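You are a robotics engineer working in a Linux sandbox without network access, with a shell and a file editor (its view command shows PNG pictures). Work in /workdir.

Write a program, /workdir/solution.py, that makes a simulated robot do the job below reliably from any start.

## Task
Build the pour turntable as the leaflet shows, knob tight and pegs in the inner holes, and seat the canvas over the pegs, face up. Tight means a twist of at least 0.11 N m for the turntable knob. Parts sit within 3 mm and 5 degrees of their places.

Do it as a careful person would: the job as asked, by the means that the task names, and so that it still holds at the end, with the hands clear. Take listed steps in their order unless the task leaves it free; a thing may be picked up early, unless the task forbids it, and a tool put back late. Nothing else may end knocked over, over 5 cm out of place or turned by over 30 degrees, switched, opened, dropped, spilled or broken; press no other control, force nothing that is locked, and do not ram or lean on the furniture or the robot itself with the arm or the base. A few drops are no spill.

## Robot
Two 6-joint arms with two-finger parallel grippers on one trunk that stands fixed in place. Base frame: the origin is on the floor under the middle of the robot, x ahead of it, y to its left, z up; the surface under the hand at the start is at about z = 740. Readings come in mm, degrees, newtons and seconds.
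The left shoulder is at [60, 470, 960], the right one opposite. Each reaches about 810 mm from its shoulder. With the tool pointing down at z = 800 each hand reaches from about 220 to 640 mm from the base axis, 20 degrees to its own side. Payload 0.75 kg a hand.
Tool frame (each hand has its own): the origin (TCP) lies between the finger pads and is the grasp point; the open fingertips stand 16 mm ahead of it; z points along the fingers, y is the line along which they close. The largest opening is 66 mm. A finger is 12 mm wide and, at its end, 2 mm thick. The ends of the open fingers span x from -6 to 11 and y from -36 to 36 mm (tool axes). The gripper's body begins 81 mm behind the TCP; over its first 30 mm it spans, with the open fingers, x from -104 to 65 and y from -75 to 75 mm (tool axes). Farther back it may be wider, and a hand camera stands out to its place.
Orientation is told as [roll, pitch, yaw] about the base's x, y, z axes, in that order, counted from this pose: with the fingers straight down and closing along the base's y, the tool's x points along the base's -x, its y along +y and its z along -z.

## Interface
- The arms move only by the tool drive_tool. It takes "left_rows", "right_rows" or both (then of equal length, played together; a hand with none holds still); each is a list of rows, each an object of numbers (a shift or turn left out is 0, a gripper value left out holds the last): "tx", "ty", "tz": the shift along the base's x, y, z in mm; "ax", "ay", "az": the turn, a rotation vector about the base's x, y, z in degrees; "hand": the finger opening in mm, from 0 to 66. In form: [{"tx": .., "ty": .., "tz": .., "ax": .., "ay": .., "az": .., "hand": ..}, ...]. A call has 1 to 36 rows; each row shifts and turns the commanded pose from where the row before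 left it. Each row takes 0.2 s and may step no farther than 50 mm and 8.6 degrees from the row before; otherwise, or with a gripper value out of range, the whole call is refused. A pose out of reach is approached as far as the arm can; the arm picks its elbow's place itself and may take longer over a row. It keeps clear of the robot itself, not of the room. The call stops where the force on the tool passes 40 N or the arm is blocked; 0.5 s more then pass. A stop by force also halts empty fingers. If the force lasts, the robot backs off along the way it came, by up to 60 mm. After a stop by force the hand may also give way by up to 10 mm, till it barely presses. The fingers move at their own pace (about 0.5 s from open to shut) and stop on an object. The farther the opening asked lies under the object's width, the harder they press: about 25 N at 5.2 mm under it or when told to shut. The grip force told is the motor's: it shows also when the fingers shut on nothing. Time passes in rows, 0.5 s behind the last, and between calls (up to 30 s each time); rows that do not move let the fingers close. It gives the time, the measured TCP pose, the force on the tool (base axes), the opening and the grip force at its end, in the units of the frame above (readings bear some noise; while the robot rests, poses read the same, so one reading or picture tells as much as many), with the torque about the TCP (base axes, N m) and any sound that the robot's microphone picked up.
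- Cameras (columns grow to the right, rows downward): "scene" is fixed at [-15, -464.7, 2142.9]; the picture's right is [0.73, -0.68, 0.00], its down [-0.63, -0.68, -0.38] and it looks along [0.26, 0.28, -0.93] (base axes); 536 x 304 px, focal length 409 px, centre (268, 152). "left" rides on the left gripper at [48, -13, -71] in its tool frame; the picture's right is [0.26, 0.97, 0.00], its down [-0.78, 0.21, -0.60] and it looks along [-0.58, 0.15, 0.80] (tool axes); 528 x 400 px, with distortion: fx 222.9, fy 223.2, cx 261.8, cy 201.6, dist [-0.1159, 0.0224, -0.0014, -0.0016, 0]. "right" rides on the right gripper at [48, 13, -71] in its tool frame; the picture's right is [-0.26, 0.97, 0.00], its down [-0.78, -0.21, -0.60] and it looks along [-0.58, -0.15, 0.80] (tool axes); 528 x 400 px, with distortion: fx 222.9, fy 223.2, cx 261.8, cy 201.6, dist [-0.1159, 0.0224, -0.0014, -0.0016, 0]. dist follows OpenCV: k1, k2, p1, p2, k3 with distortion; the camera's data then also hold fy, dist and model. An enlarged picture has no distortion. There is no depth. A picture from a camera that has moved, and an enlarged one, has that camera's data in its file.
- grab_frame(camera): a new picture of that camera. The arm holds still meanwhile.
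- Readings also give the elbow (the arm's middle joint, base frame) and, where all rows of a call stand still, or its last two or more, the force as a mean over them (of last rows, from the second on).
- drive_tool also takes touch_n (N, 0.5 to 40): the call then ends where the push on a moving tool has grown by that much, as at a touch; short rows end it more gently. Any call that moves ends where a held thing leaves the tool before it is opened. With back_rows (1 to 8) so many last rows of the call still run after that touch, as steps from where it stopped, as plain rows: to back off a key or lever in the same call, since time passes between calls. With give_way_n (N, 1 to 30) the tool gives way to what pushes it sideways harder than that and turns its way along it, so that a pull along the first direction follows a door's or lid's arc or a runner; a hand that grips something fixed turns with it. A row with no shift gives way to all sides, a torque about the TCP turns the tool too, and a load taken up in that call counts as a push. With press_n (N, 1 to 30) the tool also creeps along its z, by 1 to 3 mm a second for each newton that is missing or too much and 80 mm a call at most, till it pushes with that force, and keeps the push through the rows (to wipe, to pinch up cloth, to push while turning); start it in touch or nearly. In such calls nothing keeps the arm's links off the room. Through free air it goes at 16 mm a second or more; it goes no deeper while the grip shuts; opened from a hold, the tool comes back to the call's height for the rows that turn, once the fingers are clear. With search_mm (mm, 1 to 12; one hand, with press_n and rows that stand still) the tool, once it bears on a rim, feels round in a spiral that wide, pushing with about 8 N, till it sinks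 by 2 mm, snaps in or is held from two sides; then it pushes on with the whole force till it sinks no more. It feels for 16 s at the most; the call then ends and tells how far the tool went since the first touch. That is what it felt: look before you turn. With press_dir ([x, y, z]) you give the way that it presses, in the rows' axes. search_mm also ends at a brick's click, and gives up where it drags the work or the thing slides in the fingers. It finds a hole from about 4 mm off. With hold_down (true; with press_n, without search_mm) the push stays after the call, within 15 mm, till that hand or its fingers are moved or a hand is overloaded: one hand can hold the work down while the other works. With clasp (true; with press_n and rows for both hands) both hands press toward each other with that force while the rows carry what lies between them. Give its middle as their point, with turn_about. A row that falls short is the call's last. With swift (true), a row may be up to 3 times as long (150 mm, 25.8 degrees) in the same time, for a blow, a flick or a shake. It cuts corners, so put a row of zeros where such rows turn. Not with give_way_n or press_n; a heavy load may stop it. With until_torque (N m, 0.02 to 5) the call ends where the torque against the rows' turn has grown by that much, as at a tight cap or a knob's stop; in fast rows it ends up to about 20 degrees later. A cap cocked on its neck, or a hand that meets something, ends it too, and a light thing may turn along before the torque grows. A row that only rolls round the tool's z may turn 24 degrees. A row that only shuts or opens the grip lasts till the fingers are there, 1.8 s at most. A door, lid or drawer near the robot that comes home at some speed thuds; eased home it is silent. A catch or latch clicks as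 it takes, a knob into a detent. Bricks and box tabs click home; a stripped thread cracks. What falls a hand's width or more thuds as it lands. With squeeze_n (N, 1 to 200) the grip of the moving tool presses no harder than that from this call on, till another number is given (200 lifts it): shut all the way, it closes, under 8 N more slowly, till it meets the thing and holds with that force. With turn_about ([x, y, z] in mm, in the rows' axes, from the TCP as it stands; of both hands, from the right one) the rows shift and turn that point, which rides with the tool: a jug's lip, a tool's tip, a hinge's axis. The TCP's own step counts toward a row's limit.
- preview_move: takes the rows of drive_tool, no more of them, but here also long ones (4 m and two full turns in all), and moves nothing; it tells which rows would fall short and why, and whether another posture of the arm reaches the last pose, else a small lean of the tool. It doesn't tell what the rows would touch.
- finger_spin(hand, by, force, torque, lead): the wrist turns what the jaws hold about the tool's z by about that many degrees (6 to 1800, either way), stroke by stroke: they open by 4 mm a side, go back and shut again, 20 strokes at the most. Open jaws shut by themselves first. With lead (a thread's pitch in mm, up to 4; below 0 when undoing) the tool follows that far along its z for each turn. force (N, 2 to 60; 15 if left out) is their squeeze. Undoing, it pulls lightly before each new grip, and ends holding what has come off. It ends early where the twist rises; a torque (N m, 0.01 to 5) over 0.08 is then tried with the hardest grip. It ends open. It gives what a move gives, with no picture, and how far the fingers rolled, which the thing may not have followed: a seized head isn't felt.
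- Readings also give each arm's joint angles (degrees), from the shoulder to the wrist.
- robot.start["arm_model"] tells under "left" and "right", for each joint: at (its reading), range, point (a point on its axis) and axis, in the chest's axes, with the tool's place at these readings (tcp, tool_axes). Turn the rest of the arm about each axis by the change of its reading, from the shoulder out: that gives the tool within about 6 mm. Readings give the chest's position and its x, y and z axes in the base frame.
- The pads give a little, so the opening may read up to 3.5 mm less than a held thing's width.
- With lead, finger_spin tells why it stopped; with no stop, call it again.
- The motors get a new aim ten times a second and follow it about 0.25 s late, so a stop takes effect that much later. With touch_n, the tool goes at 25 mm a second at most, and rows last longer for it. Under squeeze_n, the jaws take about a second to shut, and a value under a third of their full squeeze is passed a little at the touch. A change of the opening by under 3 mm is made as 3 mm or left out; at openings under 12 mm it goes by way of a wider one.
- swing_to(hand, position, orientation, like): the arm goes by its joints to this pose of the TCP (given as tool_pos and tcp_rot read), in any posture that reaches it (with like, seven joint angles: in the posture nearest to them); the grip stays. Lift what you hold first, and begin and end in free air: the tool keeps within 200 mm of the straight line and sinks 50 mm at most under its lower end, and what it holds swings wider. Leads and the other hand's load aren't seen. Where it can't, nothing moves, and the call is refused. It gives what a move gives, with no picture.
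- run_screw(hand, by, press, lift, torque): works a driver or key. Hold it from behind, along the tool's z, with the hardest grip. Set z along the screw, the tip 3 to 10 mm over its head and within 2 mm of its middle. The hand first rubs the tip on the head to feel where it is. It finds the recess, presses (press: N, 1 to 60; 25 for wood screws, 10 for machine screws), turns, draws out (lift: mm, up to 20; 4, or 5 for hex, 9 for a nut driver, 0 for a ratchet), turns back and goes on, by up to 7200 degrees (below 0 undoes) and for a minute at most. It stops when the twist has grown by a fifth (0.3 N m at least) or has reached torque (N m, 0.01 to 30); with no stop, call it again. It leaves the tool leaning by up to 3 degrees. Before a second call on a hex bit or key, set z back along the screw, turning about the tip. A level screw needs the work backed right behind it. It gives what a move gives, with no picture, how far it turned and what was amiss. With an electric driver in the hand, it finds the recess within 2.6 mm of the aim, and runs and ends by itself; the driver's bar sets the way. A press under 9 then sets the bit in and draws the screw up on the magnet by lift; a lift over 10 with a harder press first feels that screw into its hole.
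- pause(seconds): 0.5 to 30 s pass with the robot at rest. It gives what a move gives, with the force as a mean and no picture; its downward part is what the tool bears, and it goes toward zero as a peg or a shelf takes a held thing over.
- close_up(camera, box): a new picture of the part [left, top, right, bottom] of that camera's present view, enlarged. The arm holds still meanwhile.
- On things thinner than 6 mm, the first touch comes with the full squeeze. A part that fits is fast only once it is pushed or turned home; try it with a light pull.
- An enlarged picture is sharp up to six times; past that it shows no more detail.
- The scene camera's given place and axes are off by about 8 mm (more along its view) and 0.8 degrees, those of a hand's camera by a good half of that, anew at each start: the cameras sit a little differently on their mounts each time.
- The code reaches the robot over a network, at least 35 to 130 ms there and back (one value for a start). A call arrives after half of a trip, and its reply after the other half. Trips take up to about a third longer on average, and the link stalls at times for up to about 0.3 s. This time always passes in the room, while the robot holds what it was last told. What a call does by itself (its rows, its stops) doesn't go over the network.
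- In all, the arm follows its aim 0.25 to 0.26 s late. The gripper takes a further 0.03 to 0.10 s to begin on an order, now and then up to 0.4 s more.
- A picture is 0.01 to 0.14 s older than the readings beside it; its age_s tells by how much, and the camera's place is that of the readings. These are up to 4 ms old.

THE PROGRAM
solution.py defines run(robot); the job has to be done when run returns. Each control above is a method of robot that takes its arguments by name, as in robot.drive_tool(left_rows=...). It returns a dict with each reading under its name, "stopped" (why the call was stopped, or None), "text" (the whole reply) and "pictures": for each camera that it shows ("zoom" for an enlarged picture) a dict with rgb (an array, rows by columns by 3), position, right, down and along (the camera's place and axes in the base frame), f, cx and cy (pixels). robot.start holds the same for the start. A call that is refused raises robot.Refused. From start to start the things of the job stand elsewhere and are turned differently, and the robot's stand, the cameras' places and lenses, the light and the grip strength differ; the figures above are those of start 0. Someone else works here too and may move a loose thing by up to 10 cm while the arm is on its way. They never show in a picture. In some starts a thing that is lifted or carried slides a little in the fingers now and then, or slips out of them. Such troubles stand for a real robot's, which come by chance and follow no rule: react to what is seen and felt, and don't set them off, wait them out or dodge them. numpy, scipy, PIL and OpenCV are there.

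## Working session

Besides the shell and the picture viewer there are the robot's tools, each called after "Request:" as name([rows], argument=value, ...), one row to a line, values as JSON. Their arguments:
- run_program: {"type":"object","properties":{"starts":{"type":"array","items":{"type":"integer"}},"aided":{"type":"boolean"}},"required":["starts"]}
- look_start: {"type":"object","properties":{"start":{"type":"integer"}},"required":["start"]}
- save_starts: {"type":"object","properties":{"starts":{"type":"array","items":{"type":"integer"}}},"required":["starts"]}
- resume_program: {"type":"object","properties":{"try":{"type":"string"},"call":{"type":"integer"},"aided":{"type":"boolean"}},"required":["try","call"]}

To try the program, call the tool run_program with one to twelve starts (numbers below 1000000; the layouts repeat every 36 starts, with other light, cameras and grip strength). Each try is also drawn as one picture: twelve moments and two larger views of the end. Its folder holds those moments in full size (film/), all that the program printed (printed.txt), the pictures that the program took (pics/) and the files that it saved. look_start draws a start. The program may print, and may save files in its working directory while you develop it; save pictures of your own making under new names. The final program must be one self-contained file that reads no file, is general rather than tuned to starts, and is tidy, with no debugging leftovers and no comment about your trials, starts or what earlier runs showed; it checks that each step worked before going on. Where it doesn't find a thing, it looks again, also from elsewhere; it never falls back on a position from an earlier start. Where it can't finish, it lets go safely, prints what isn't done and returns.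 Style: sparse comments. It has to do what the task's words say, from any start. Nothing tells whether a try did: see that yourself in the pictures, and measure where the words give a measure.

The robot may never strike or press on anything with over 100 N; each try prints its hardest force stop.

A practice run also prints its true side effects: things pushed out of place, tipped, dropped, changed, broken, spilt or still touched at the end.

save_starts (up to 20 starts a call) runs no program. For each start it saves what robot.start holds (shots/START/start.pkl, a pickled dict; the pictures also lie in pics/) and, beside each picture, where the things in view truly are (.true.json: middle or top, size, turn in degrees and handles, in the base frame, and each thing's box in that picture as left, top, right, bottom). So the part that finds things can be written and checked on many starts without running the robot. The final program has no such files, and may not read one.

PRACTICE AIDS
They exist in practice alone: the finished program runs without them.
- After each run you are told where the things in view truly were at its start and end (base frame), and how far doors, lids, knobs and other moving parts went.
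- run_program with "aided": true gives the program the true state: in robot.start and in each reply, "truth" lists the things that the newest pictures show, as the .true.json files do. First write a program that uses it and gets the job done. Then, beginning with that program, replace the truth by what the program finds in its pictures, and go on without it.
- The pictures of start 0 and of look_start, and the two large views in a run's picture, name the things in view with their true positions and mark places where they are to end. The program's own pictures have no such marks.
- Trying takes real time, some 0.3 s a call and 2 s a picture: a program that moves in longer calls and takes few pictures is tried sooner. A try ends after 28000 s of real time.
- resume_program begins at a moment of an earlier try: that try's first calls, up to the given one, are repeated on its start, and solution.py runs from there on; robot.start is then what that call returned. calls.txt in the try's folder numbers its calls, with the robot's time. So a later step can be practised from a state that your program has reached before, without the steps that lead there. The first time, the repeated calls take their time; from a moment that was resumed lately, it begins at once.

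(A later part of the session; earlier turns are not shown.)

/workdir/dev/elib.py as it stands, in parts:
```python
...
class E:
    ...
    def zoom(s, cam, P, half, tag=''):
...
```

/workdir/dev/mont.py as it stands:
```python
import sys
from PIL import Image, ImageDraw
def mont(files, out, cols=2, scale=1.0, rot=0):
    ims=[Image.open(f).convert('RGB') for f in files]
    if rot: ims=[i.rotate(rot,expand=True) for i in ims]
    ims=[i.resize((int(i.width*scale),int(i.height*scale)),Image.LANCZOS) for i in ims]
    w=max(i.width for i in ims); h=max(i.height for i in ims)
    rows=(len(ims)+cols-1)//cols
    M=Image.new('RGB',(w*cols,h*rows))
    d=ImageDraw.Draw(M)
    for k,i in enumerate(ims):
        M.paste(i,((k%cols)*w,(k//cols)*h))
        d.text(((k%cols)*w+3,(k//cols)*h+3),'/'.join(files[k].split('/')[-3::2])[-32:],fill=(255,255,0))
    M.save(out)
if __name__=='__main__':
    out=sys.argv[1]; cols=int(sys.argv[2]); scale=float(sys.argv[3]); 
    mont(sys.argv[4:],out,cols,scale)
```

View /workdir/view/a.png

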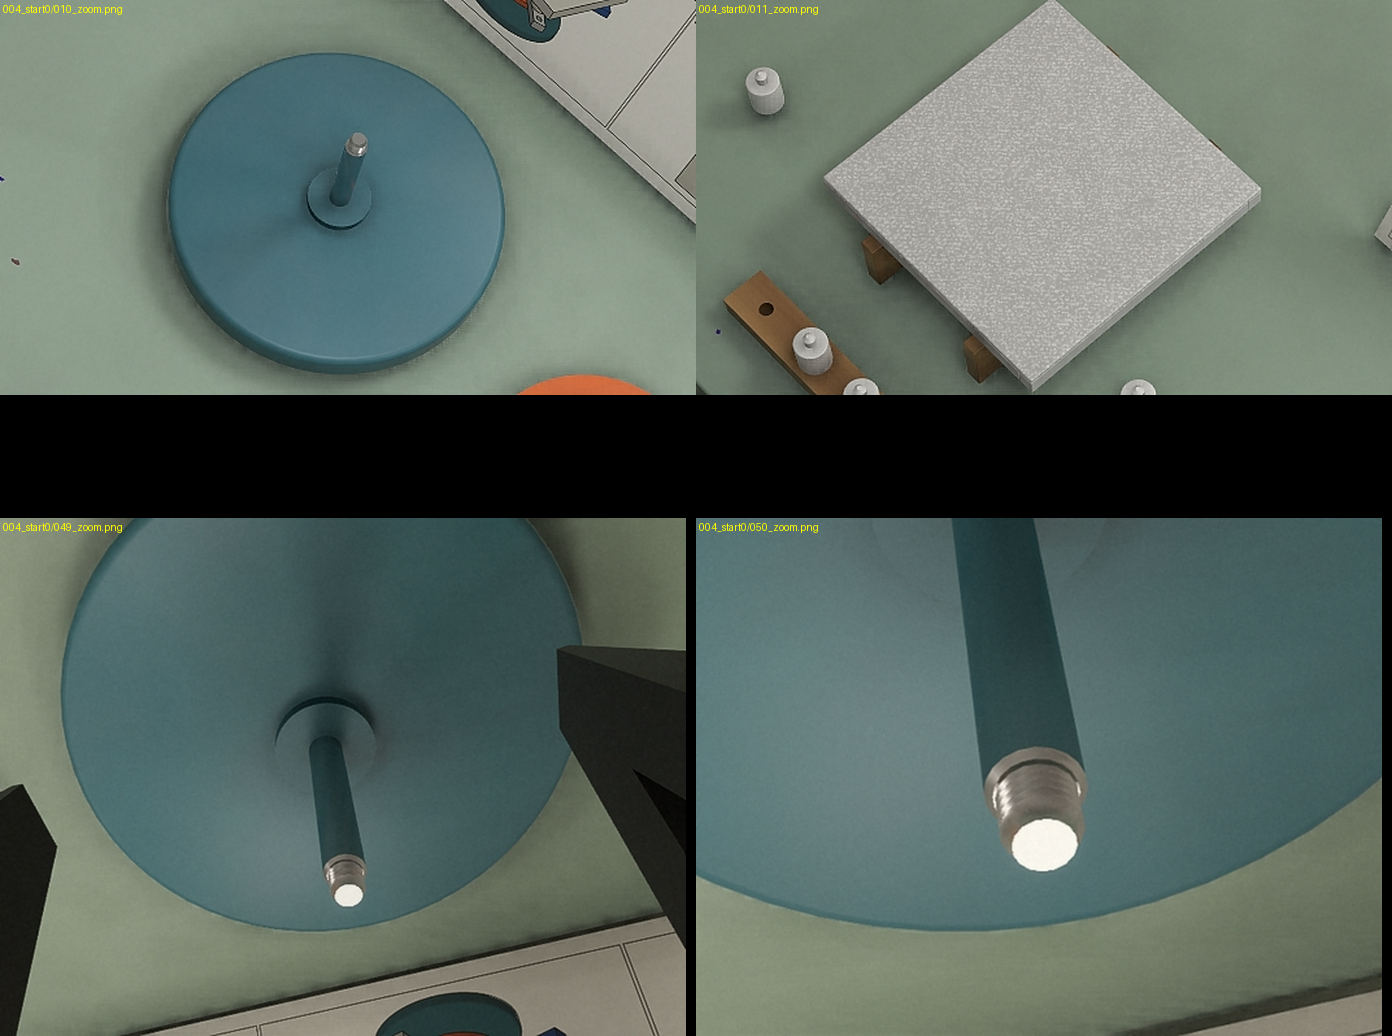

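```bash
cd /workdir; python3 - <<'E'
import sys; sys.path.insert(0,'dev')
from rect import *
import json,glob
from PIL import Image
ims=[]
for f in sorted(glob.glob('runs/003_start0/pics/*zoom.png')):
    print(f, json.load(open(f[:-3]+'json')).get('f'))
E
python3 dev/mont.py view/a.png 4 0.6 runs/003_start0/pics/0*_zoom.png
```

```text
runs/003_start0/pics/001_zoom.png 829.1
runs/003_start0/pics/002_zoom.png 1776.6
runs/003_start0/pics/003_zoom.png 1776.6
runs/003_start0/pics/004_zoom.png 1776.6
runs/003_start0/pics/005_zoom.png 1776.6
runs/003_start0/pics/006_zoom.png 1243.6
runs/003_start0/pics/007_zoom.png 1130.6
runs/003_start0/pics/008_zoom.png 391.3
runs/003_start0/pics/009_zoom.png 838.3
runs/003_start0/pics/010_zoom.png 775.0
runs/003_start0/pics/011_zoom.png 720.0
runs/003_start0/pics/012_zoom.png 672.4
runs/003_start0/pics/013_zoom.png 973.1
```

View /workdir/view/a.png

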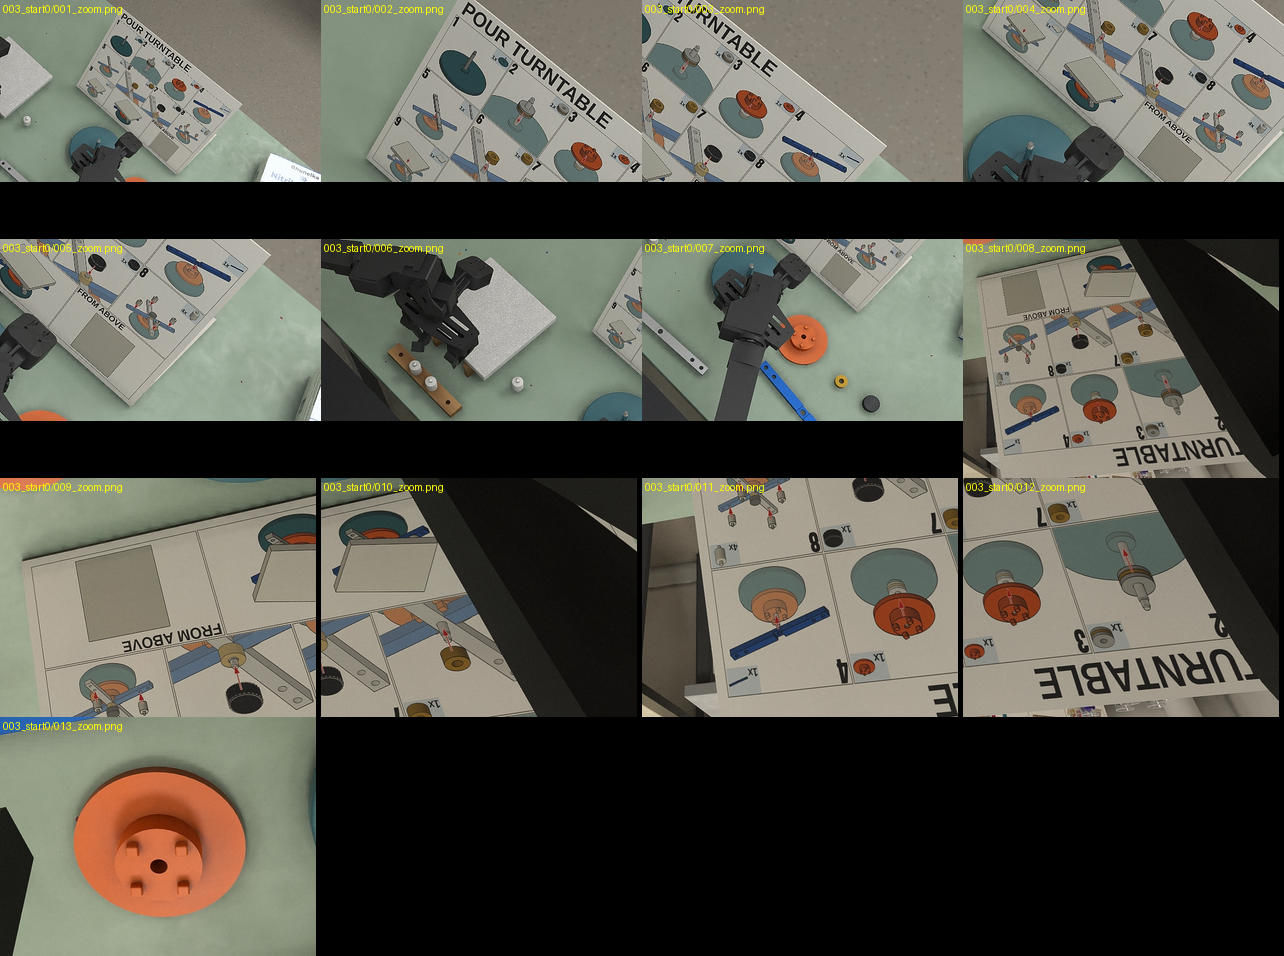

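```bash
cd /workdir; python3 - <<'E'
import pickle,numpy as np
np.set_printoptions(precision=2,suppress=True,linewidth=200)
for s in range(24):
    st=pickle.load(open(f'shots/{s}/start.pkl','rb')); c=st['pictures']['scene']
    print(s,np.round(c['position']),np.array(c['along']),round(c['f']),c['rgb'].shape[:2],st['chest position'],st['chest axes'][0],np.round(st['left_tool_pos']),np.round(st['right_tool_pos']))
print(st.keys()); print(st['arm_model']['left']); print({k:v for k,v in st['pictures']['left'].items() if k!='rgb'})
E
python3 dev/mont.py view/a.png 3 0.85 shots/{1,4,5,9,12,14,16,18,23}/pics/000_scene.png
```

```text
0 [ -15. -465. 2143.] [ 0.26  0.28 -0.93] 409 (304, 536) [0.0, -0.0, 960.1] [1.0, -0.0002, 0.0] [ 285.   53. 1057.] [ 345. -305. 1000.]
1 [  68. -199. 1839.] [ 0.13  0.22 -0.97] 285 (304, 536) [-0.2, -0.2, 960.1] [1.0, -0.0002, 0.0] [355. 222. 999.] [ 330. -130. 1042.]
2 [  94.   -8. 2217.] [ 0.26 -0.06 -0.96] 418 (304, 536) [0.2, -0.0, 960.0] [1.0, -0.0002, 0.0] [350.  49. 958.] [ 333. -254. 1070.]
3 [  45. -430. 2180.] [ 0.21  0.25 -0.95] 414 (304, 536) [0.2, 0.0, 960.0] [1.0, -0.0002, 0.0] [353.  17. 957.] [ 389. -317. 1024.]
4 [  81.  -61. 1861.] [ 0.11  0.19 -0.98] 241 (304, 536) [0.1, -0.1, 959.8] [1.0, -0.0002, 0.0] [ 432.  286. 1012.] [353. -21. 999.]
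5 [  53. -198. 1884.] [ 0.41  0.13 -0.9 ] 418 (304, 536) [0.1, -0.2, 960.0] [1.0, -0.0002, 0.0] [ 307.  178. 1088.] [ 340.  -99. 1027.]
6 [ 267.    4. 1900.] [ 0.12 -0.01 -0.99] 318 (304, 536) [-0.0, 0.1, 960.1] [1.0, -0.0002, 0.0] [ 325.  140. 1050.] [ 275.  -92. 1074.]
7 [  84.   41. 1831.] [ 0.26  0.01 -0.97] 337 (304, 536) [-0.1, -0.1, 960.1] [1.0, 0.0, 0.0] [ 335.  250. 1048.] [350. -51. 999.]
8 [  96.  -54. 1939.] [ 0.15  0.03 -0.99] 320 (304, 536) [0.0, 0.1, 960.2] [1.0, -0.0002, 0.0] [ 304.  182. 1088.] [ 330. -129. 1009.]
9 [  49.   49. 2198.] [ 0.32 -0.08 -0.95] 418 (304, 536) [0.0, -0.0, 960.1] [1.0, 0.0, 0.0] [351.  37. 957.] [ 468. -376.  987.]
10 [-152.  -64. 2196.] [ 0.35  0.03 -0.94] 418 (304, 536) [-0.1, 0.1, 960.0] [1.0, 0.0, 0.0] [ 307.  176. 1061.] [ 278.  -84. 1077.]
11 [ 116.  -14. 1905.] [ 0.18 -0.03 -0.98] 310 (304, 536) [0.1, -0.1, 959.9] [1.0, 0.0, 0.0] [ 366.  202. 1029.] [ 336. -112. 1018.]
12 [ 310. -189. 1957.] [ 0.14  0.1  -0.99] 418 (304, 536) [0.0, 0.1, 960.0] [1.0, -0.0002, 0.0] [352.  35. 957.] [ 360. -214. 1044.]
13 [  72.  -74. 2254.] [ 0.17  0.06 -0.98] 418 (304, 536) [0.1, -0.2, 960.1] [1.0, 0.0, 0.0] [ 393.  279. 1019.] [ 336. -112. 1038.]
14 [  82.   36. 1915.] [ 0.18  0.06 -0.98] 303 (304, 536) [0.3, 0.1, 959.8] [1.0, -0.0002, 0.0] [ 427.  313. 1003.] [344. -84. 990.]
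15 [ 152.  -58. 1900.] [ 0.3   0.03 -0.95] 385 (304, 536) [0.1, -0.0, 960.0] [1.0, -0.0002, 0.0] [392. 146. 957.] [ 260. -128. 1075.]
16 [ 221. -349. 1876.] [ 0.11  0.26 -0.96] 339 (304, 536) [-0.1, 0.0, 959.9] [1.0, 0.0, 0.0] [384. 166. 984.] [ 345.  -80. 1016.]
17 [  64. -114. 1940.] [ 0.22  0.09 -0.97] 353 (304, 536) [0.1, 0.1, 960.0] [1.0, 0.0, 0.0] [ 310.  172. 1055.] [ 274.  -96. 1064.]
18 [ 273. -433. 1901.] [ 0.19  0.29 -0.94] 326 (304, 536) [-0.1, 0.1, 960.0] [1.0, 0.0, 0.0] [ 335.  117. 1051.] [ 459. -311.  980.]
19 [ 112. -168. 1886.] [ 0.12  0.21 -0.97] 232 (304, 536) [-0.0, -0.2, 960.0] [1.0, 0.0, 0.0] [ 308.  176. 1071.] [341. -93. 988.]
20 [-161. -146. 2129.] [ 0.27  0.14 -0.95] 418 (304, 536) [-0.0, -0.0, 960.0] [1.0, 0.0, 0.0] [ 266.  117. 1080.] [ 399. -215. 1005.]
21 [ 204.  -86. 1878.] [ 0.16  0.04 -0.99] 392 (304, 536) [-0.1, -0.0, 959.8] [1.0, 0.0, 0.0] [340. 100. 980.] [ 346. -235. 1026.]
22 [ 174.  124. 1908.] [ 0.11 -0.2  -0.97] 288 (304, 536) [0.2, 0.0, 960.0] [1.0, -0.0002, 0.0] [ 280.   78. 1067.] [ 426. -275. 1031.]
23 [   0.   39. 2233.] [ 0.3  -0.02 -0.95] 418 (304, 536) [-0.1, -0.0, 959.9] [1.0, -0.0002, 0.0] [ 326.  138. 1052.] [ 336. -111. 1032.]
dict_keys(['stopped', 'text', 'clock', 'left_tool_pos', 'left_tcp_rot', 'left_ft_force', 'left_ft_torque', 'left_width', 'left_gripper_force', 'left_joint angles', 'left_elbow', 'right_tool_pos', 'right_tcp_rot', 'right_ft_force', 'right_ft_torque', 'right_width', 'right_gripper_force', 'right_joint angles', 'right_elbow', 'chest position', 'chest axes', 'pictures', 'arm_model'])
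{'at': [51.24, 13.51, 0.0, 73.78, 0.1, 93.38, 51.0], 'range': [[-175.0, 175.0], [-104.0, 70.0], [0.0, 0.0], [2.0, 178.0], [-175.0, 175.0], [-105.0, 126.0], [-175.0, 175.0]], 'point': [[60.0, 470.0, -48.1], [60.0, 470.0, 0.0], [60.0, 470.0, 0.0], [140.1, 370.2, 277.8], [265.2, 214.4, 287.2], [327.8, 136.5, 292.0], [326.9, 137.4, 187.2]], 'axis': [[0.0, 0.0, -1.0], [0.7797, 0.6261, 0.0], [0.0, 0.0, 0.0], [0.7797, 0.6261, 0.0], [-0.6254, 0.7789, -0.0473], [0.7798, 0.626, -0.0018], [0.0087, -0.008, 0.9999]], 'slides': [False, False, False, False, False, False, False], 'tcp': [326.1, 138.1, 92.2], 'tool_axes': [[-1.0, 0.0034, 0.0079], [0.0035, 1.0, 0.0079], [-0.0079, 0.008, -0.9999]]}
{'position': array([ 278.7,  125. , 1123.7]), 'right': array([-0.25,  0.97,  0.01]), 'down': array([0.78, 0.2 , 0.59]), 'along': array([ 0.57,  0.16, -0.81]), 'f': 222.9, 'cx': 261.8, 'cy': 201.6, 'fy': 223.2, 'dist': array([-0.12,  0.02, -0.  , -0.  ,  0.  ]), 'model': 'radial', 'age_s': 0.082}
```

View /workdir/view/a.png

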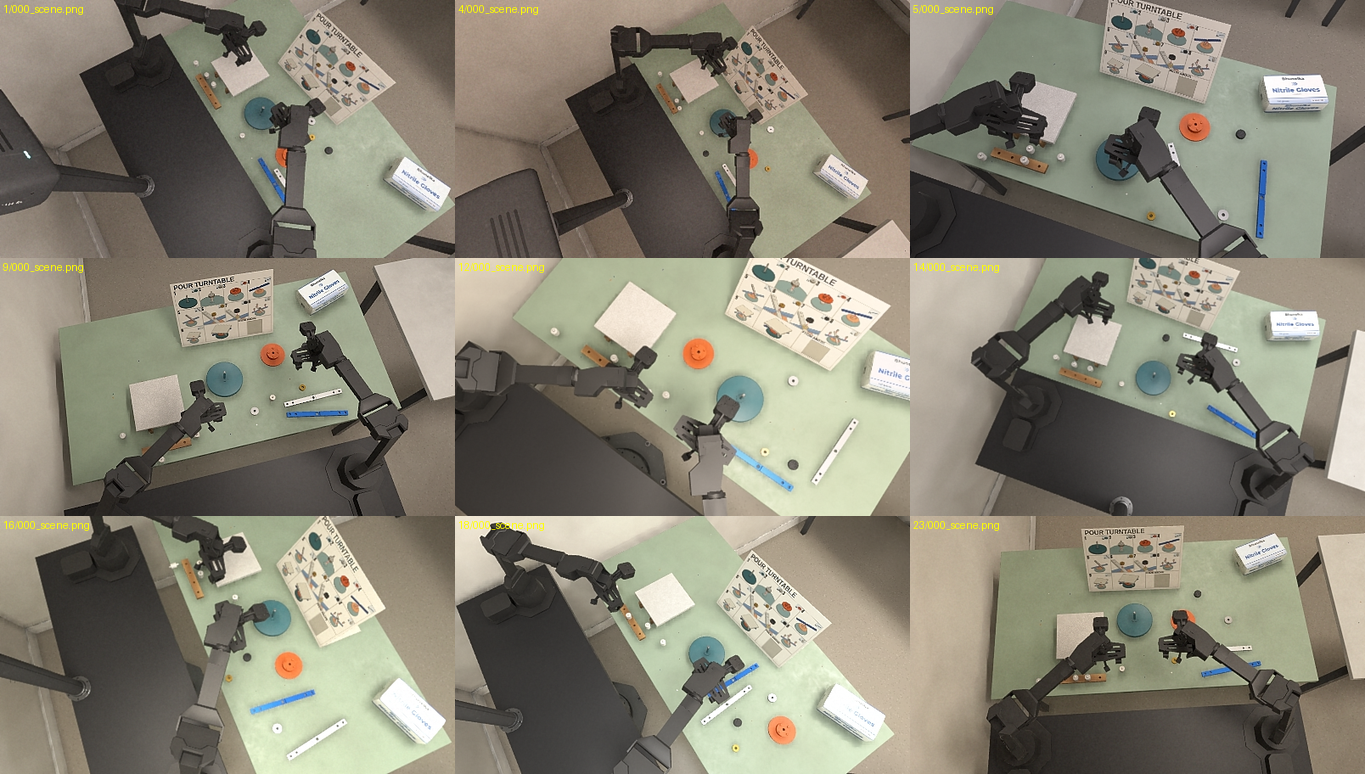

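```bash
mkdir -p /workdir/src; cd /workdir; cat > src/a_math.py <<'E'
"""Build the pour turntable and seat the canvas on its pegs.

Lengths are in mm and angles in radians. Poses are 4x4 matrices; a part's origin is the middle of its underside.
"""
import itertools

import cv2
import numpy as np
from scipy.spatial.transform import Rotation

TABLE = 740.0
DEG = np.pi / 180
UP = np.array([0.0, 0.0, 1.0])


class Trouble(Exception):
    """A step did not work out."""


# ---------------------------------------------------------------- poses

def turn(v):
    return cv2.Rodrigues(np.asarray(v, float))[0]


def rotvec(R):
    return Rotation.from_matrix(R).as_rotvec()


def pose(R=np.eye(3), p=(0, 0, 0)):
    T = np.eye(4)
    T[:3, :3], T[:3, 3] = R, p
    return T


def shift(x=0.0, y=0.0, z=0.0):
    return pose(p=(x, y, z))


def spin(x=0.0, y=0.0, z=0.0):
    return pose(turn((x, y, z)))


def step(x):
    return pose(turn(x[:3]), x[3:])


def gap(A, B):
    """The step that leads from pose A to pose B."""
    D = inv(A) @ B
    return np.r_[rotvec(D[:3, :3]), D[:3, 3]]


def inv(T):
    return pose(T[:3, :3].T, -T[:3, :3].T @ T[:3, 3])


def apply(T, P):
    return np.asarray(P, float) @ T[:3, :3].T + T[:3, 3]


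def axes_pose(right, down, along, p):
    U, _, V = np.linalg.svd(np.array([right, down, along], float).T)
    return pose(U @ V, p)


def yaw_of(T):
    return np.arctan2(T[1, 0], T[0, 0])


def tilt_of(T):
    return np.arccos(np.clip(T[2, 2], -1, 1))


def wrap(a, period=2 * np.pi):
    return (a + period / 2) % period - period / 2


def norm(v):
    return np.linalg.norm(v, axis=-1)


def unit(v):
    return v / (norm(v)[..., None] + 1e-12)


# ---------------------------------------------------------------- kinematics

UPPER, FORE, HAND, CRANK = np.hypot(60, 300), 300.0, 200.0, np.arctan2(60, 300)
FLANGE = np.array([[0, 0, 1], [0, 1, 0], [-1, 0, 0.0]])
LOW = np.array([-120, -60, 34, -165, -98, -166]) * DEG
HIGH = np.array([120, 64, 160, 165, 120, 166]) * DEG


def forward(shoulder, q):
    """The tool's pose, and each joint's axis and place."""
    R1 = turn((0, 0, q[0]))
    R2 = R1 @ turn((0, q[1], 0))
    R3 = R2 @ turn((0, q[2] - np.pi / 2, 0))
    R4 = R3 @ turn((q[3], 0, 0))
    R5 = R4 @ turn((0, q[4], 0))
    elbow = shoulder + R2 @ (60, 0, 300)
    wrist = elbow + FORE * R3[:, 0]
    axes = np.array([UP, R1[:, 1], R1[:, 1], R3[:, 0], R4[:, 1], R5[:, 0]])
    places = np.array([shoulder, shoulder, elbow, wrist, wrist, wrist])
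    return pose(R5 @ turn((q[5], 0, 0)) @ FLANGE, wrist + HAND * R5[:, 0]), axes, places


def inverse(shoulder, T, bend=1):
    """Joint angles for a tool pose, with the wrist bent down (1) or up (-1); the nearest ones if it is too far."""
    w = T[:3, 3] - HAND * T[:3, 2] - shoulder
    d = np.clip(norm(w), 50, UPPER + FORE - 1e-6)
    q0 = np.arctan2(w[1], w[0])
    q1 = np.arctan2(norm(w[:2]), w[2]) - np.arccos((UPPER ** 2 + d ** 2 - FORE ** 2) / (2 * UPPER * d)) - CRANK
    q2 = np.pi - np.arccos((UPPER ** 2 + FORE ** 2 - d ** 2) / (2 * UPPER * FORE)) + CRANK
    M = (turn((0, 0, q0)) @ turn((0, q1 + q2 - np.pi / 2, 0))).T @ T[:3, :3] @ FLANGE.T
    return np.array([q0, q1, q2, np.arctan2(bend * M[1, 0], -bend * M[2, 0]),
                     bend * np.arccos(np.clip(M[0, 0], -1, 1)), np.arctan2(bend * M[0, 1], bend * M[0, 2])])


def weight_torques(T, axes, places):
    """What the arm's own weight asks of each joint, in N m."""
    shoulder, elbow, wrist = places[1:4]
    links = ((0.3 * shoulder + 0.7 * elbow, 8, 2), ((elbow + wrist) / 2, 7, 3), (apply(T, (-20, 0, -120)), 8, 6))
    out = np.zeros(6)
    for middle, weight, n in links:
        r = middle - places[:n]
        out[:n] += weight / 1000 * (axes[:n, 1] * r[:, 0] - axes[:n, 0] * r[:, 1])
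    return out
E
cat > dev/e6.py <<'E'

import pickle
np.set_printoptions(precision=2,suppress=True,linewidth=200)
D0=np.diag([-1.,1,-1])
class A:
    def __init__(s,robot,h):
        s.r=robot; s.h=h; s.S=np.array([60,470 if h=='left' else -470,960.]); s.log=[]
    def note(s,r):
        s.T=pose(Rotation.from_euler('xyz',r[s.h+'_tcp_rot'],degrees=True).as_matrix()@D0,r[s.h+'_tool_pos']); s.q=inverse(s.S,s.T); s.F=r[s.h+'_ft_force']
        if r['stopped'] or 'short' in r['text']: print(r['text'])
    def swing(s,q):
        T=forward(s.S,q)[0]; sg=np.array([1,1,1,1,1,1] if s.h=='right' else [-1,1,1,-1,1,-1])
        r=s.r.swing_to(hand=s.h,position=T[:3,3].tolist(),orientation=Rotation.from_matrix(T[:3,:3]@D0).as_euler('xyz',degrees=True).tolist(),like=np.insert(q*sg/DEG,2,0).tolist())
        s.note(r); s.qa=q; s.A=T
    def drive(s,qs):
        rows=[]
        for q in qs:
            T=forward(s.S,q)[0]; rows.append(dict(zip(('tx','ty','tz','ax','ay','az'),np.r_[T[:3,3]-s.A[:3,3],rotvec(T[:3,:3]@s.A[:3,:3].T)/DEG].tolist()))); s.A=T
        s.qa=qs[-1]; s.note(s.r.drive_tool(**{s.h+'_rows':rows}))
    def line(s,q,n): return list(np.linspace(s.qa,q,n+1)[1:])
def run(robot):
    a=A(robot,'right'); 
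    T=pose(turn((0,0,50*DEG))@D0,(400,-60,900)); q0=inverse(a.S,T); print(q0/DEG)
    a.swing(q0)
    show=lambda t,qd: print(t,'lag',(a.qa-a.q)/DEG,'dq',(a.q-qd)/DEG,'dp',gap(forward(a.S,qd)[0],a.T)[3:],a.F)
    show('swing',q0)
    rng=np.random.default_rng(0)
    up=np.array([-1,-4,-1.5,1.5,1.5,1.5])*DEG
    for n in (2,5):
      for k in range(5):
        qd=q0+rng.normal(size=6)*.3*DEG
        a.drive([qd+up]*2+list(np.linspace(qd+up,qd,n+1)[1:])); show(f'runup{n}',qd)
    amp=np.array([.5,1.9,1,.9,.9,.9])*DEG
    for rep in (1,2):
      for k in range(5):
        qd=q0+rng.normal(size=6)*.3*DEG; N=12
        a.drive([qd+amp*(-1)**i*(1-i/N) for i in range(N+1) for j in range(rep)]); show(f'dither{rep}',qd)
    for st in (3,1):
        a.drive([q0+up]*2+list(np.linspace(q0+up,q0,4)[1:]))
        for k in range(10):
            qd=inverse(a.S,shift(z=-st*k)@T); a.drive([qd]); show(f'down{st}',qd)
    print(robot.preview_move(right_rows=[dict(tx=-300,tz=-100),dict(tx=900)]))
E
cat src/a_math.py dev/e6.py > solution.py
```

```text
(no output)
```

Request:
run_program(starts=[3], aided=true)

```text
start 3: the program crashed; ended at 0 s after 1 calls; force stops 0; side effects: none; picture: runs/010_start3/film.png
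truly, at the start (base frame, mm): turntable base middle [601.0, -158.0, 790.0], turned -85.0 degrees; thrust bearing middle [634.0, -488.0, 746.0], turned 110.0 degrees; turntable hub middle [517.0, -334.0, 756.0], turned -85.0 degrees; blue turntable arm middle [292.0, -453.0, 746.0], turned -96.0 degrees; silver turntable arm middle [413.0, -213.0, 746.0], turned 82.0 degrees; brass collar middle [658.0, -408.0, 746.0], turned 0.0 degrees; canvas peg middle [323.0, 324.0, 762.0], turned -157.0 degrees; canvas peg middle [335.0, 185.0, 767.0], turned -90.0 degrees; canvas peg middle [364.0, 121.0, 762.0], turned -14.0 degrees; canvas peg middle [314.0, -287.0, 762.0], turned -150.0 degrees; class canvas middle [515.0, 160.0, 793.0], turned -90.0 degrees; turntable knob middle [553.0, -528.0, 747.0], turned 112.0 degrees
truly, at the end (base frame, mm): turntable base middle [601.0, -158.0, 790.0], turned -85.0 degrees; thrust bearing middle [634.0, -488.0, 746.0], turned 110.0 degrees; turntable hub middle [517.0, -334.0, 756.0], turned -85.0 degrees; blue turntable arm middle [292.0, -453.0, 746.0], turned -96.0 degrees; silver turntable arm middle [413.0, -213.0, 746.0], turned 82.0 degrees; brass collar middle [658.0, -408.0, 746.0], turned 0.0 degrees; canvas peg middle [323.0, 324.0, 762.0], turned -157.0 degrees; canvas peg middle [335.0, 185.0, 767.0], turned -90.0 degrees; canvas peg middle [364.0, 121.0, 762.0], turned -14.0 degrees; canvas peg middle [314.0, -287.0, 762.0], turned -150.0 degrees; class canvas middle [515.0, 160.0, 793.0], turned -90.0 degrees; turntable knob middle [553.0, -528.0, 747.0], turned 112.0 degrees
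[50.33 39.57 60.61  0.   79.82  0.33]
Traceback (most recent call last):
  File "solution.py", line 153, in run
    a.swing(q0)
    ~~~~~~~^^^^
  File "solution.py", line 142, in swing
    r=s.r.swing_to(hand=s.h,position=T[:3,3].tolist(),orientation=Rotation.from_matrix(T[:3,:3]@D0).as_euler('xyz',degrees=True).tolist(),like=np.insert(q*sg/DEG,2,0).tolist())
Refused: it found no way there; nothing moved
```

```bash
cd /workdir; python3 - <<'E'
s=open('dev/e6.py').read()
s=s.replace("""    a=A(robot,'right'); 
""","""    a=A(robot,'right'); b=A(robot,'left')
    for x,sg in ((b,1),(a,-1)):
        x.note(robot.start); x.qa=x.q; x.A=x.T
        q=inverse(x.S,pose(turn((0,0,-sg*85*DEG))@D0,(80,sg*230,1020))); x.drive(x.line(q,14)); print(q/DEG,x.q/DEG); x.swing(q); print(x.q/DEG)
    robot.grab_frame(camera='scene')
""")
open('dev/e6.py','w').write(s)
E
cat src/a_math.py dev/e6.py > solution.py
```

```text
(no output)
```

Request:
run_program(starts=[3], aided=true)

```text
start 3: the program crashed; ended at 13 s after 9 calls; force stops 0; side effects: none; picture: runs/011_start3/film.png
truly, at the start (base frame, mm): turntable base middle [601.0, -158.0, 790.0], turned -85.0 degrees; thrust bearing middle [634.0, -488.0, 746.0], turned 110.0 degrees; turntable hub middle [517.0, -334.0, 756.0], turned -85.0 degrees; blue turntable arm middle [292.0, -453.0, 746.0], turned -96.0 degrees; silver turntable arm middle [413.0, -213.0, 746.0], turned 82.0 degrees; brass collar middle [658.0, -408.0, 746.0], turned 0.0 degrees; canvas peg middle [323.0, 324.0, 762.0], turned -157.0 degrees; canvas peg middle [335.0, 185.0, 767.0], turned -90.0 degrees; canvas peg middle [364.0, 121.0, 762.0], turned -14.0 degrees; canvas peg middle [314.0, -287.0, 762.0],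 turned -150.0 degrees; class canvas middle [515.0, 160.0, 793.0], turned -90.0 degrees; turntable knob middle [553.0, -528.0, 747.0], turned 112.0 degrees
truly, at the end (base frame, mm): turntable base middle [601.0, -158.0, 790.0], turned -85.0 degrees; thrust bearing middle [634.0, -488.0, 746.0], turned 110.0 degrees; turntable hub middle [517.0, -334.0, 756.0], turned -85.0 degrees; blue turntable arm middle [292.0, -453.0, 746.0], turned -96.0 degrees; silver turntable arm middle [413.0, -213.0, 746.0], turned 82.0 degrees; brass collar middle [658.0, -408.0, 746.0], turned 0.0 degrees; canvas peg middle [323.0, 324.0, 762.0], turned -157.0 degrees; canvas peg middle [335.0, 185.0, 767.0], turned -90.0 degrees; canvas peg middle [364.0, 121.0, 762.0], turned -14.0 degrees; class canvas middle [515.0, 160.0, 793.0], turned -90.0 degrees; turntable knob middle [553.0, -528.0, 747.0], turned 112.0 degrees; turntable leaflet middle [846.0, -43.0, 873.0], turned -88.0 degrees
[-85.24 -21.93 119.73   0.    82.2   -0.24] [-83.4  -20.87 117.35  -1.19  84.25   1.22]
[-84.91 -21.1  119.75  -0.2   82.35   0.02]
[ 85.24 -21.93 119.73   0.    82.2    0.24] [ 84.4  -21.41 119.21   0.4   82.7   -0.25]
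[ 84.94 -21.51 119.6    0.3   82.51   0.1 ]
[50.33 39.57 60.61  0.   79.82  0.33]
swing lag [-0.24 -0.1  -1.09  0.09 -0.11 -0.16] dq [ 0.24  0.1   1.09 -0.09  0.11  0.16] dp [5.37 1.89 6.5 ] [-6.5, -6.3, 0.8]
runup2 lag [ 0.27  0.05 -0.4  -0.28  0.04 -0.2 ] dq [-0.27 -0.05  0.4   0.28 -0.04  0.2 ] dp [ 1.55 -1.58  1.58] [1.4, 1.5, 2.5]
runup2 lag [ 0.12 -0.17 -0.24 -0.18 -0.1  -0.29] dq [-0.12  0.17  0.24  0.18  0.1   0.29] dp [ 1.62 -0.51  2.85] [0.7, 0.7, 3.4]
Traceback (most recent call last):
  File "solution.py", line 165, in run
    a.drive([qd+up]*2+list(np.linspace(qd+up,qd,n+1)[1:])); show(f'runup{n}',qd)
    ~~~~~~~^^^^^^^^^^^^^^^^^^^^^^^^^^^^^^^^^^^^^^^^^^^^^^^
  File "solution.py", line 148, in drive
    s.qa=qs[-1]; s.note(s.r.drive_tool(**{s.h+'_rows':rows}))
                        ~~~~~~~~~~~~~~^^^^^^^^^^^^^^^^^^^^^^
Refused: row 1 steps farther than a row can; nothing moved
```

```bash
cd /workdir; python3 - <<'E'
s=open('dev/e6.py').read()
s=s.replace("a.drive([qd+up]*2+list(","a.drive(a.line(qd+up,2)+[qd+up]+list(").replace("a.drive([q0+up]*2+list(","a.drive(a.line(q0+up,2)+[q0+up]+list(")
s=s.replace("amp=np.array([.5,1.9,1,.9,.9,.9])","amp=np.array([.5,1.5,.8,.9,.9,.9])")
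open('dev/e6.py','w').write(s)
E
cat src/a_math.py dev/e6.py > solution.py
```

```text
(no output)
```

Request:
run_program(starts=[3], aided=true)

```text
start 3: the program ran to its end; ended at 92 s after 49 calls; force stops 0; side effects: none; picture: runs/012_start3/film.png
truly, at the start (base frame, mm): turntable base middle [601.0, -158.0, 790.0], turned -85.0 degrees; thrust bearing middle [634.0, -488.0, 746.0], turned 110.0 degrees; turntable hub middle [517.0, -334.0, 756.0], turned -85.0 degrees; blue turntable arm middle [292.0, -453.0, 746.0], turned -96.0 degrees; silver turntable arm middle [413.0, -213.0, 746.0], turned 82.0 degrees; brass collar middle [658.0, -408.0, 746.0], turned 0.0 degrees; canvas peg middle [323.0, 324.0, 762.0], turned -157.0 degrees; canvas peg middle [335.0, 185.0, 767.0], turned -90.0 degrees; canvas peg middle [364.0, 121.0, 762.0], turned -14.0 degrees; canvas peg middle [314.0, -287.0, 762.0], turned -150.0 degrees; class canvas middle [515.0, 160.0, 793.0], turned -90.0 degrees; turntable knob middle [553.0, -528.0, 747.0], turned 112.0 degrees
truly, at the end (base frame, mm): turntable base middle [601.0, -158.0, 790.0], turned -85.0 degrees; thrust bearing middle [634.0, -488.0, 746.0], turned 110.0 degrees; turntable hub middle [517.0, -334.0, 756.0], turned -85.0 degrees; blue turntable arm middle [292.0, -453.0, 746.0], turned -96.0 degrees; silver turntable arm middle [413.0, -213.0, 746.0], turned 82.0 degrees; brass collar middle [658.0, -408.0, 746.0], turned 0.0 degrees; canvas peg middle [323.0, 324.0, 762.0], turned -157.0 degrees; canvas peg middle [335.0, 185.0, 767.0], turned -90.0 degrees; canvas peg middle [364.0, 121.0, 762.0], turned -14.0 degrees; class canvas middle [515.0, 160.0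, 793.0], turned -90.0 degrees; turntable knob middle [553.0, -528.0, 747.0], turned 112.0 degrees; turntable leaflet middle [846.0, -43.0, 873.0], turned -88.0 degrees
 -0.18] dq [-0.02  0.57 -0.33  0.01  0.46  0.18] dp [ 0.79 -0.14  3.6 ] [-0.9, -0.5, 2.3]
down1 lag [ 0.01 -0.51  0.34 -0.01 -0.43 -0.19] dq [-0.01  0.51 -0.34  0.01  0.43  0.19] dp [ 0.58 -0.09  3.  ] [1.8, -0.6, 2.8]
{'stopped': None, 'text': "right hand would fall short: row 1, 2 (row 1: the arm would meet the robot's body; short by 126.0 mm and 0.0 degrees; no clear posture reaches the last pose from here)", 'right hand would fall short': "row 1, 2 (row 1: the arm would meet the robot's body; short by 126.0 mm and 0.0 degrees; no clear posture reaches the last pose from here)", 'truth': [{'name': 'turntable base', 'centre': [601.0, -158.0, 790.0], 'size': [160.0, 160.0, 100.0], 'yaw': -85.0, 'tilt': 0, 'foot_top_z': [740.0, 840.0]}, {'name': 'thrust bearing', 'centre': [634.0, -488.0, 746.0], 'size': [34.0, 34.0, 12.0], 'yaw': 110.0, 'tilt': 0, 'foot_top_z': [740.0, 752.0]}, {'name': 'turntable hub', 'centre': [517.0, -334.0, 756.0], 'size': [110.0, 110.0, 33.0], 'yaw': -85.0, 'tilt': 0, 'foot_top_z': [740.0, 773.0]}, {'name': 'blue turntable arm', 'centre': [292.0, -453.0, 746.0], 'size': [260.0, 20.0, 12.0], 'yaw': -96.0, 'tilt': 0, 'foot_top_z': [740.0, 752.0]}, {'name': 'silver turntable arm', 'centre': [413.0, -213.0, 746.0], 'size': [260.0, 20.0, 12.0], 'yaw': 82.0, 'tilt': 0, 'foot_top_z': [740.0, 752.0]}, {'name': 'brass collar', 'centre': [658.0, -408.0, 746.0], 'size': [26.0, 26.0, 12.0], 'yaw': 0.0, 'tilt': 0, 'foot_top_z': [740.0, 752.0]}, {'name': 'canvas peg', 'centre': [323.0, 324.0, 762.0], 'size': [23.0, 23.0, 44.0], 'yaw': -157.0, 'tilt': 0, 'foot_top_z': [740.0, 784.0]}, {'name': 'canvas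 peg', 'centre': [335.0, 185.0, 767.0], 'size': [23.0, 23.0, 44.0], 'yaw': -90.0, 'tilt': 0, 'foot_top_z': [745.0, 789.0]}, {'name': 'canvas peg', 'centre': [364.0, 121.0, 762.0], 'size': [23.0, 23.0, 44.0], 'yaw': -14.0, 'tilt': 0, 'foot_top_z': [740.0, 784.0]}, {'name': 'canvas peg', 'centre': [314.0, -287.0, 762.0], 'size': [23.0, 23.0, 44.0], 'yaw': -150.0, 'tilt': 0, 'foot_top_z': [740.0, 784.0]}, {'name': 'class canvas', 'centre': [515.0, 160.0, 793.0], 'size': [203.0, 203.0, 17.0], 'yaw': -90.0, 'tilt': 0, 'foot_top_z': [785.0, 802.0]}, {'name': 'turntable knob', 'centre': [553.0, -528.0, 747.0], 'size': [34.0, 34.0, 14.0], 'yaw': 112.0, 'tilt': 0, 'foot_top_z': [740.0, 754.0]}, {'name': 'turntable leaflet', 'centre': [846.0, -43.0, 873.0], 'size': [420.0, 193.0, 265.0], 'yaw': -88.0, 'tilt': 0, 'foot_top_z': [740.0, 1005.0]}], 'pictures': {}}
```

```bash
cd /workdir; grep -E '^(runup|dither|down)' runs/012_start3/printed.txt | sed 's/dq \[[^]]*\]//; s/  */ /g'
```

```text
runup2 lag [ 0.21 0.24 -0.67 -0.28 0.12 -0.16] dp [ 2.28 -1.02 1.18] [1.3, 1.4, 2.5]
runup2 lag [ 0.14 0.02 -0.29 -0.18 -0.24 -0.37] dp [ 2.13 -0.69 1.35] [1.1, 1.2, 3.6]
runup2 lag [ 0.15 -0.36 0.37 -0.22 -0.41 -0.35] dp [ 0.21 -0.66 1.45] [-0.4, 1.1, 2.9]
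runup2 lag [ 0.16 -0.21 0.09 -0.21 -0.29 -0.35] dp [ 0.85 -0.77 1.49] [1.1, 1.6, 2.7]
runup2 lag [ 0.29 -0.13 -0.22 -0.28 -0.08 -0.11] dp [ 1.39 -1.79 2.39] [2.5, 1.5, 3.2]
runup5 lag [ 0.2 -0.57 0.21 -0.15 -0.28 -0.13] dp [ 0.65 -1.4 4.23] [-1.7, -1.9, 1.4]
runup5 lag [ 0.14 -0.13 -0.25 -0.06 0. -0.21] dp [ 1.22 -1.16 2.44] [1.3, 1.8, 3.6]
runup5 lag [ 0.2 0.07 -0.45 -0.32 0.13 -0.17] dp [ 1.42 -0.82 1.65] [1.7, 1.2, 2.8]
runup5 lag [ 0.27 -0.15 -0.12 -0.27 -0.13 0.01] dp [ 1.14 -1.57 2.01] [-0.1, 0.3, 1.3]
runup5 lag [ 0.12 -0.33 -0.04 -0.1 -0.13 -0.04] dp [ 1.02 -0.79 3.33] [-1.7, -1.9, 1.6]
dither1 lag [ 0.04 -1.23 -0.12 -0.05 -0.08 0.08] dp [ 2.16 -0.18 11.98] [1.0, 1.1, 0.7]
dither1 lag [ 0.05 -1.07 -0.21 -0.07 -0.12 -0.02] dp [ 2.58 -0.14 10.99] [-0.4, -0.9, -0.4]
dither1 lag [-0.14 -1.61 0.01 0.09 -0.34 -0.15] dp [ 3.03 1.07 14.81] [0.2, -0.1, 0.1]
dither1 lag [ 0.04 -1.3 -0.02 0.02 -0.14 0.16] dp [ 2.09 -0.4 12.15] [3.3, 3.5, 2.2]
dither1 lag [-0. -1.75 0.04 -0.06 -0.25 -0.13] dp [ 2.8 0.07 15.96] [3.1, 3.1, 0.4]
dither2 lag [ 0.1 -1.67 -0.23 -0.24 0.02 0.1 ] dp [ 2.96 -0.1 16.7 ] [1.5, 0.8, -0.5]
dither2 lag [ 0.04 -1.74 -0.06 -0.23 -0.24 0.06] dp [ 3.16 0.53 16.39] [2.9, 4.3, 0.4]
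dither2 lag [-0.07 -1.6 0.16 -0.1 -0.43 -0.18] dp [ 2.7 1.03 14.03] [-1.0, 0.5, -0.5]
dither2 lag [ 0.04 -1.44 0.22 0.03 -0.36 0.18] dp [ 1.96 -0.5 12.22] [2.9, 2.3, 1.6]
dither2 lag [-0.06 -1.82 0.61 -0.11 -0.63 0.04] dp [ 1.5 0.84 13.74] [-0.4, -1.0, -0.7]
down3 lag [ 0.21 -0.87 0.95 -0.01 -0.78 -0.29] dp [-0.54 -1.89 3.2 ] [1.5, 1.4, 2.4]
down3 lag [ 0.2 -0.78 0.97 -0.01 -0.9 -0.3 ] dp [-0.34 -1.8 2.2 ] [1.7, 0.6, 2.8]
down3 lag [ 0.18 -0.73 0.95 -0.01 -0.92 -0.32] dp [-0.21 -1.65 1.9 ] [2.6, 0.9, 3.1]
down3 lag [ 0.16 -0.65 0.86 -0.01 -0.92 -0.34] dp [ 0.06 -1.49 1.6 ] [1.0, 1.6, 3.0]
down3 lag [ 0.17 -0.5 0.64 -0.01 -0.74 -0.33] dp [ 0.28 -1.54 1.4 ] [0.8, 1.5, 3.0]
down3 lag [ 0.14 -0.49 0.62 -0.01 -0.73 -0.16] dp [ 0.33 -1.32 1.4 ] [1.3, 1.1, 3.6]
down3 lag [ 0.14 -0.33 0.35 -0. -0.62 -0.05] dp [ 0.97 -1.33 1.3 ] [0.6, 1.8, 2.3]
down3 lag [ 0.12 -0.6 0.73 -0. -0.73 -0.07] dp [-0.04 -1.14 1.9 ] [1.2, 1.4, 2.3]
down3 lag [ 0.13 -0.65 0.71 -0. -0.67 -0.07] dp [-0.11 -1.22 2.4 ] [2.1, 2.0, 2.6]
down3 lag [ 0.13 -0.53 0.57 -0. -0.64 -0.07] dp [ 0.32 -1.18 2. ] [1.9, 2.1, 2.5]
down1 lag [ 0.11 -0.48 0.53 -0.01 -0.55 -0.29] dp [ 0.09 -0.99 1.7 ] [1.4, 2.1, 2.8]
down1 lag [ 0.09 -0.39 0.33 -0.01 -0.44 -0.31] dp [ 0.5 -0.81 1.9 ] [1.9, 0.6, 2.6]
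down1 lag [ 0.08 -0.6 0.48 -0.01 -0.48 -0.22] dp [ 0.2 -0.69 3.1 ] [0.5, 0.2, 2.4]
down1 lag [ 0.06 -0.59 0.35 -0.01 -0.46 -0.23] dp [ 0.69 -0.58 3.7 ] [0.9, 2.0, 3.1]
down1 lag [ 0.07 -0.55 0.4 -0.01 -0.46 -0.23] dp [ 0.41 -0.6 3. ] [1.2, 0.9, 2.6]
down1 lag [ 0.07 -0.55 0.46 -0. -0.5 -0.12] dp [ 0.34 -0.68 2.8 ] [0.3, 0.8, 2.1]
down1 lag [ 0.04 -0.57 0.3 -0.01 -0.33 -0.16] dp [ 0.46 -0.39 3.8 ] [2.6, 2.2, 2.3]
down1 lag [ 0.06 -0.51 0.17 -0.01 -0.27 -0.14] dp [ 0.75 -0.5 3.8 ] [1.6, 2.7, 2.3]
down1 lag [ 0.02 -0.57 0.33 -0.01 -0.46 -0.18] dp [ 0.79 -0.14 3.6 ] [-0.9, -0.5, 2.3]
down1 lag [ 0.01 -0.51 0.34 -0.01 -0.43 -0.19] dp [ 0.58 -0.09 3. ] [1.8, -0.6, 2.8]
```

```bash
cd /workdir
cat > dev/e7.py <<'E'

import pickle
exec(open('/workdir/dev/e6.py').read().split('def run')[0])
def run(robot):
    a=A(robot,'right'); b=A(robot,'left')
    for x,sg in ((b,1),(a,-1)):
        x.note(robot.start); x.qa=x.q; x.A=x.T
        q=inverse(x.S,pose(turn((0,0,-sg*88*DEG))@D0,(68,sg*230,1020))); x.drive(x.line(q,14))
    c=robot.start['pictures']['scene']; T=axes_pose(c['right'],c['down'],c['along'],c['position']); H,W=c['rgb'].shape[:2]
    g=np.array([(x,y,TABLE) for x in range(190,781,20) for y in range(-660,541,20)]); v=apply(inv(T),g); uv=v[:,:2]/v[:,2:]*c['f']+(c['cx'],c['cy'])
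    size=np.array([W,H])*c['f']/v[:,2].mean()/0.66
    uv=uv[(uv>0).all(1)&(uv<(W,H)).all(1)]; lo,hi=uv.min(0),uv.max(0); n=np.ceil((hi-lo)/(size*.97)).astype(int); out=[]
    for u in np.linspace(lo[0],hi[0]-size[0],n[0]):
        for w in np.linspace(lo[1],hi[1]-size[1],n[1]):
            o=np.clip((u,w),0,(W,H)-size)
            if ((uv>o)&(uv<o+size)).all(1).any(): out.append(robot.close_up(camera='scene',box=np.r_[o,o+size].tolist())['pictures']['zoom'])
    out.append(robot.grab_frame(camera='scene'))
    pickle.dump(out,open('tiles.pkl','wb')); print(len(out),n)
E
cat src/a_math.py dev/e7.py > solution.py
```

```text
(no output)
```

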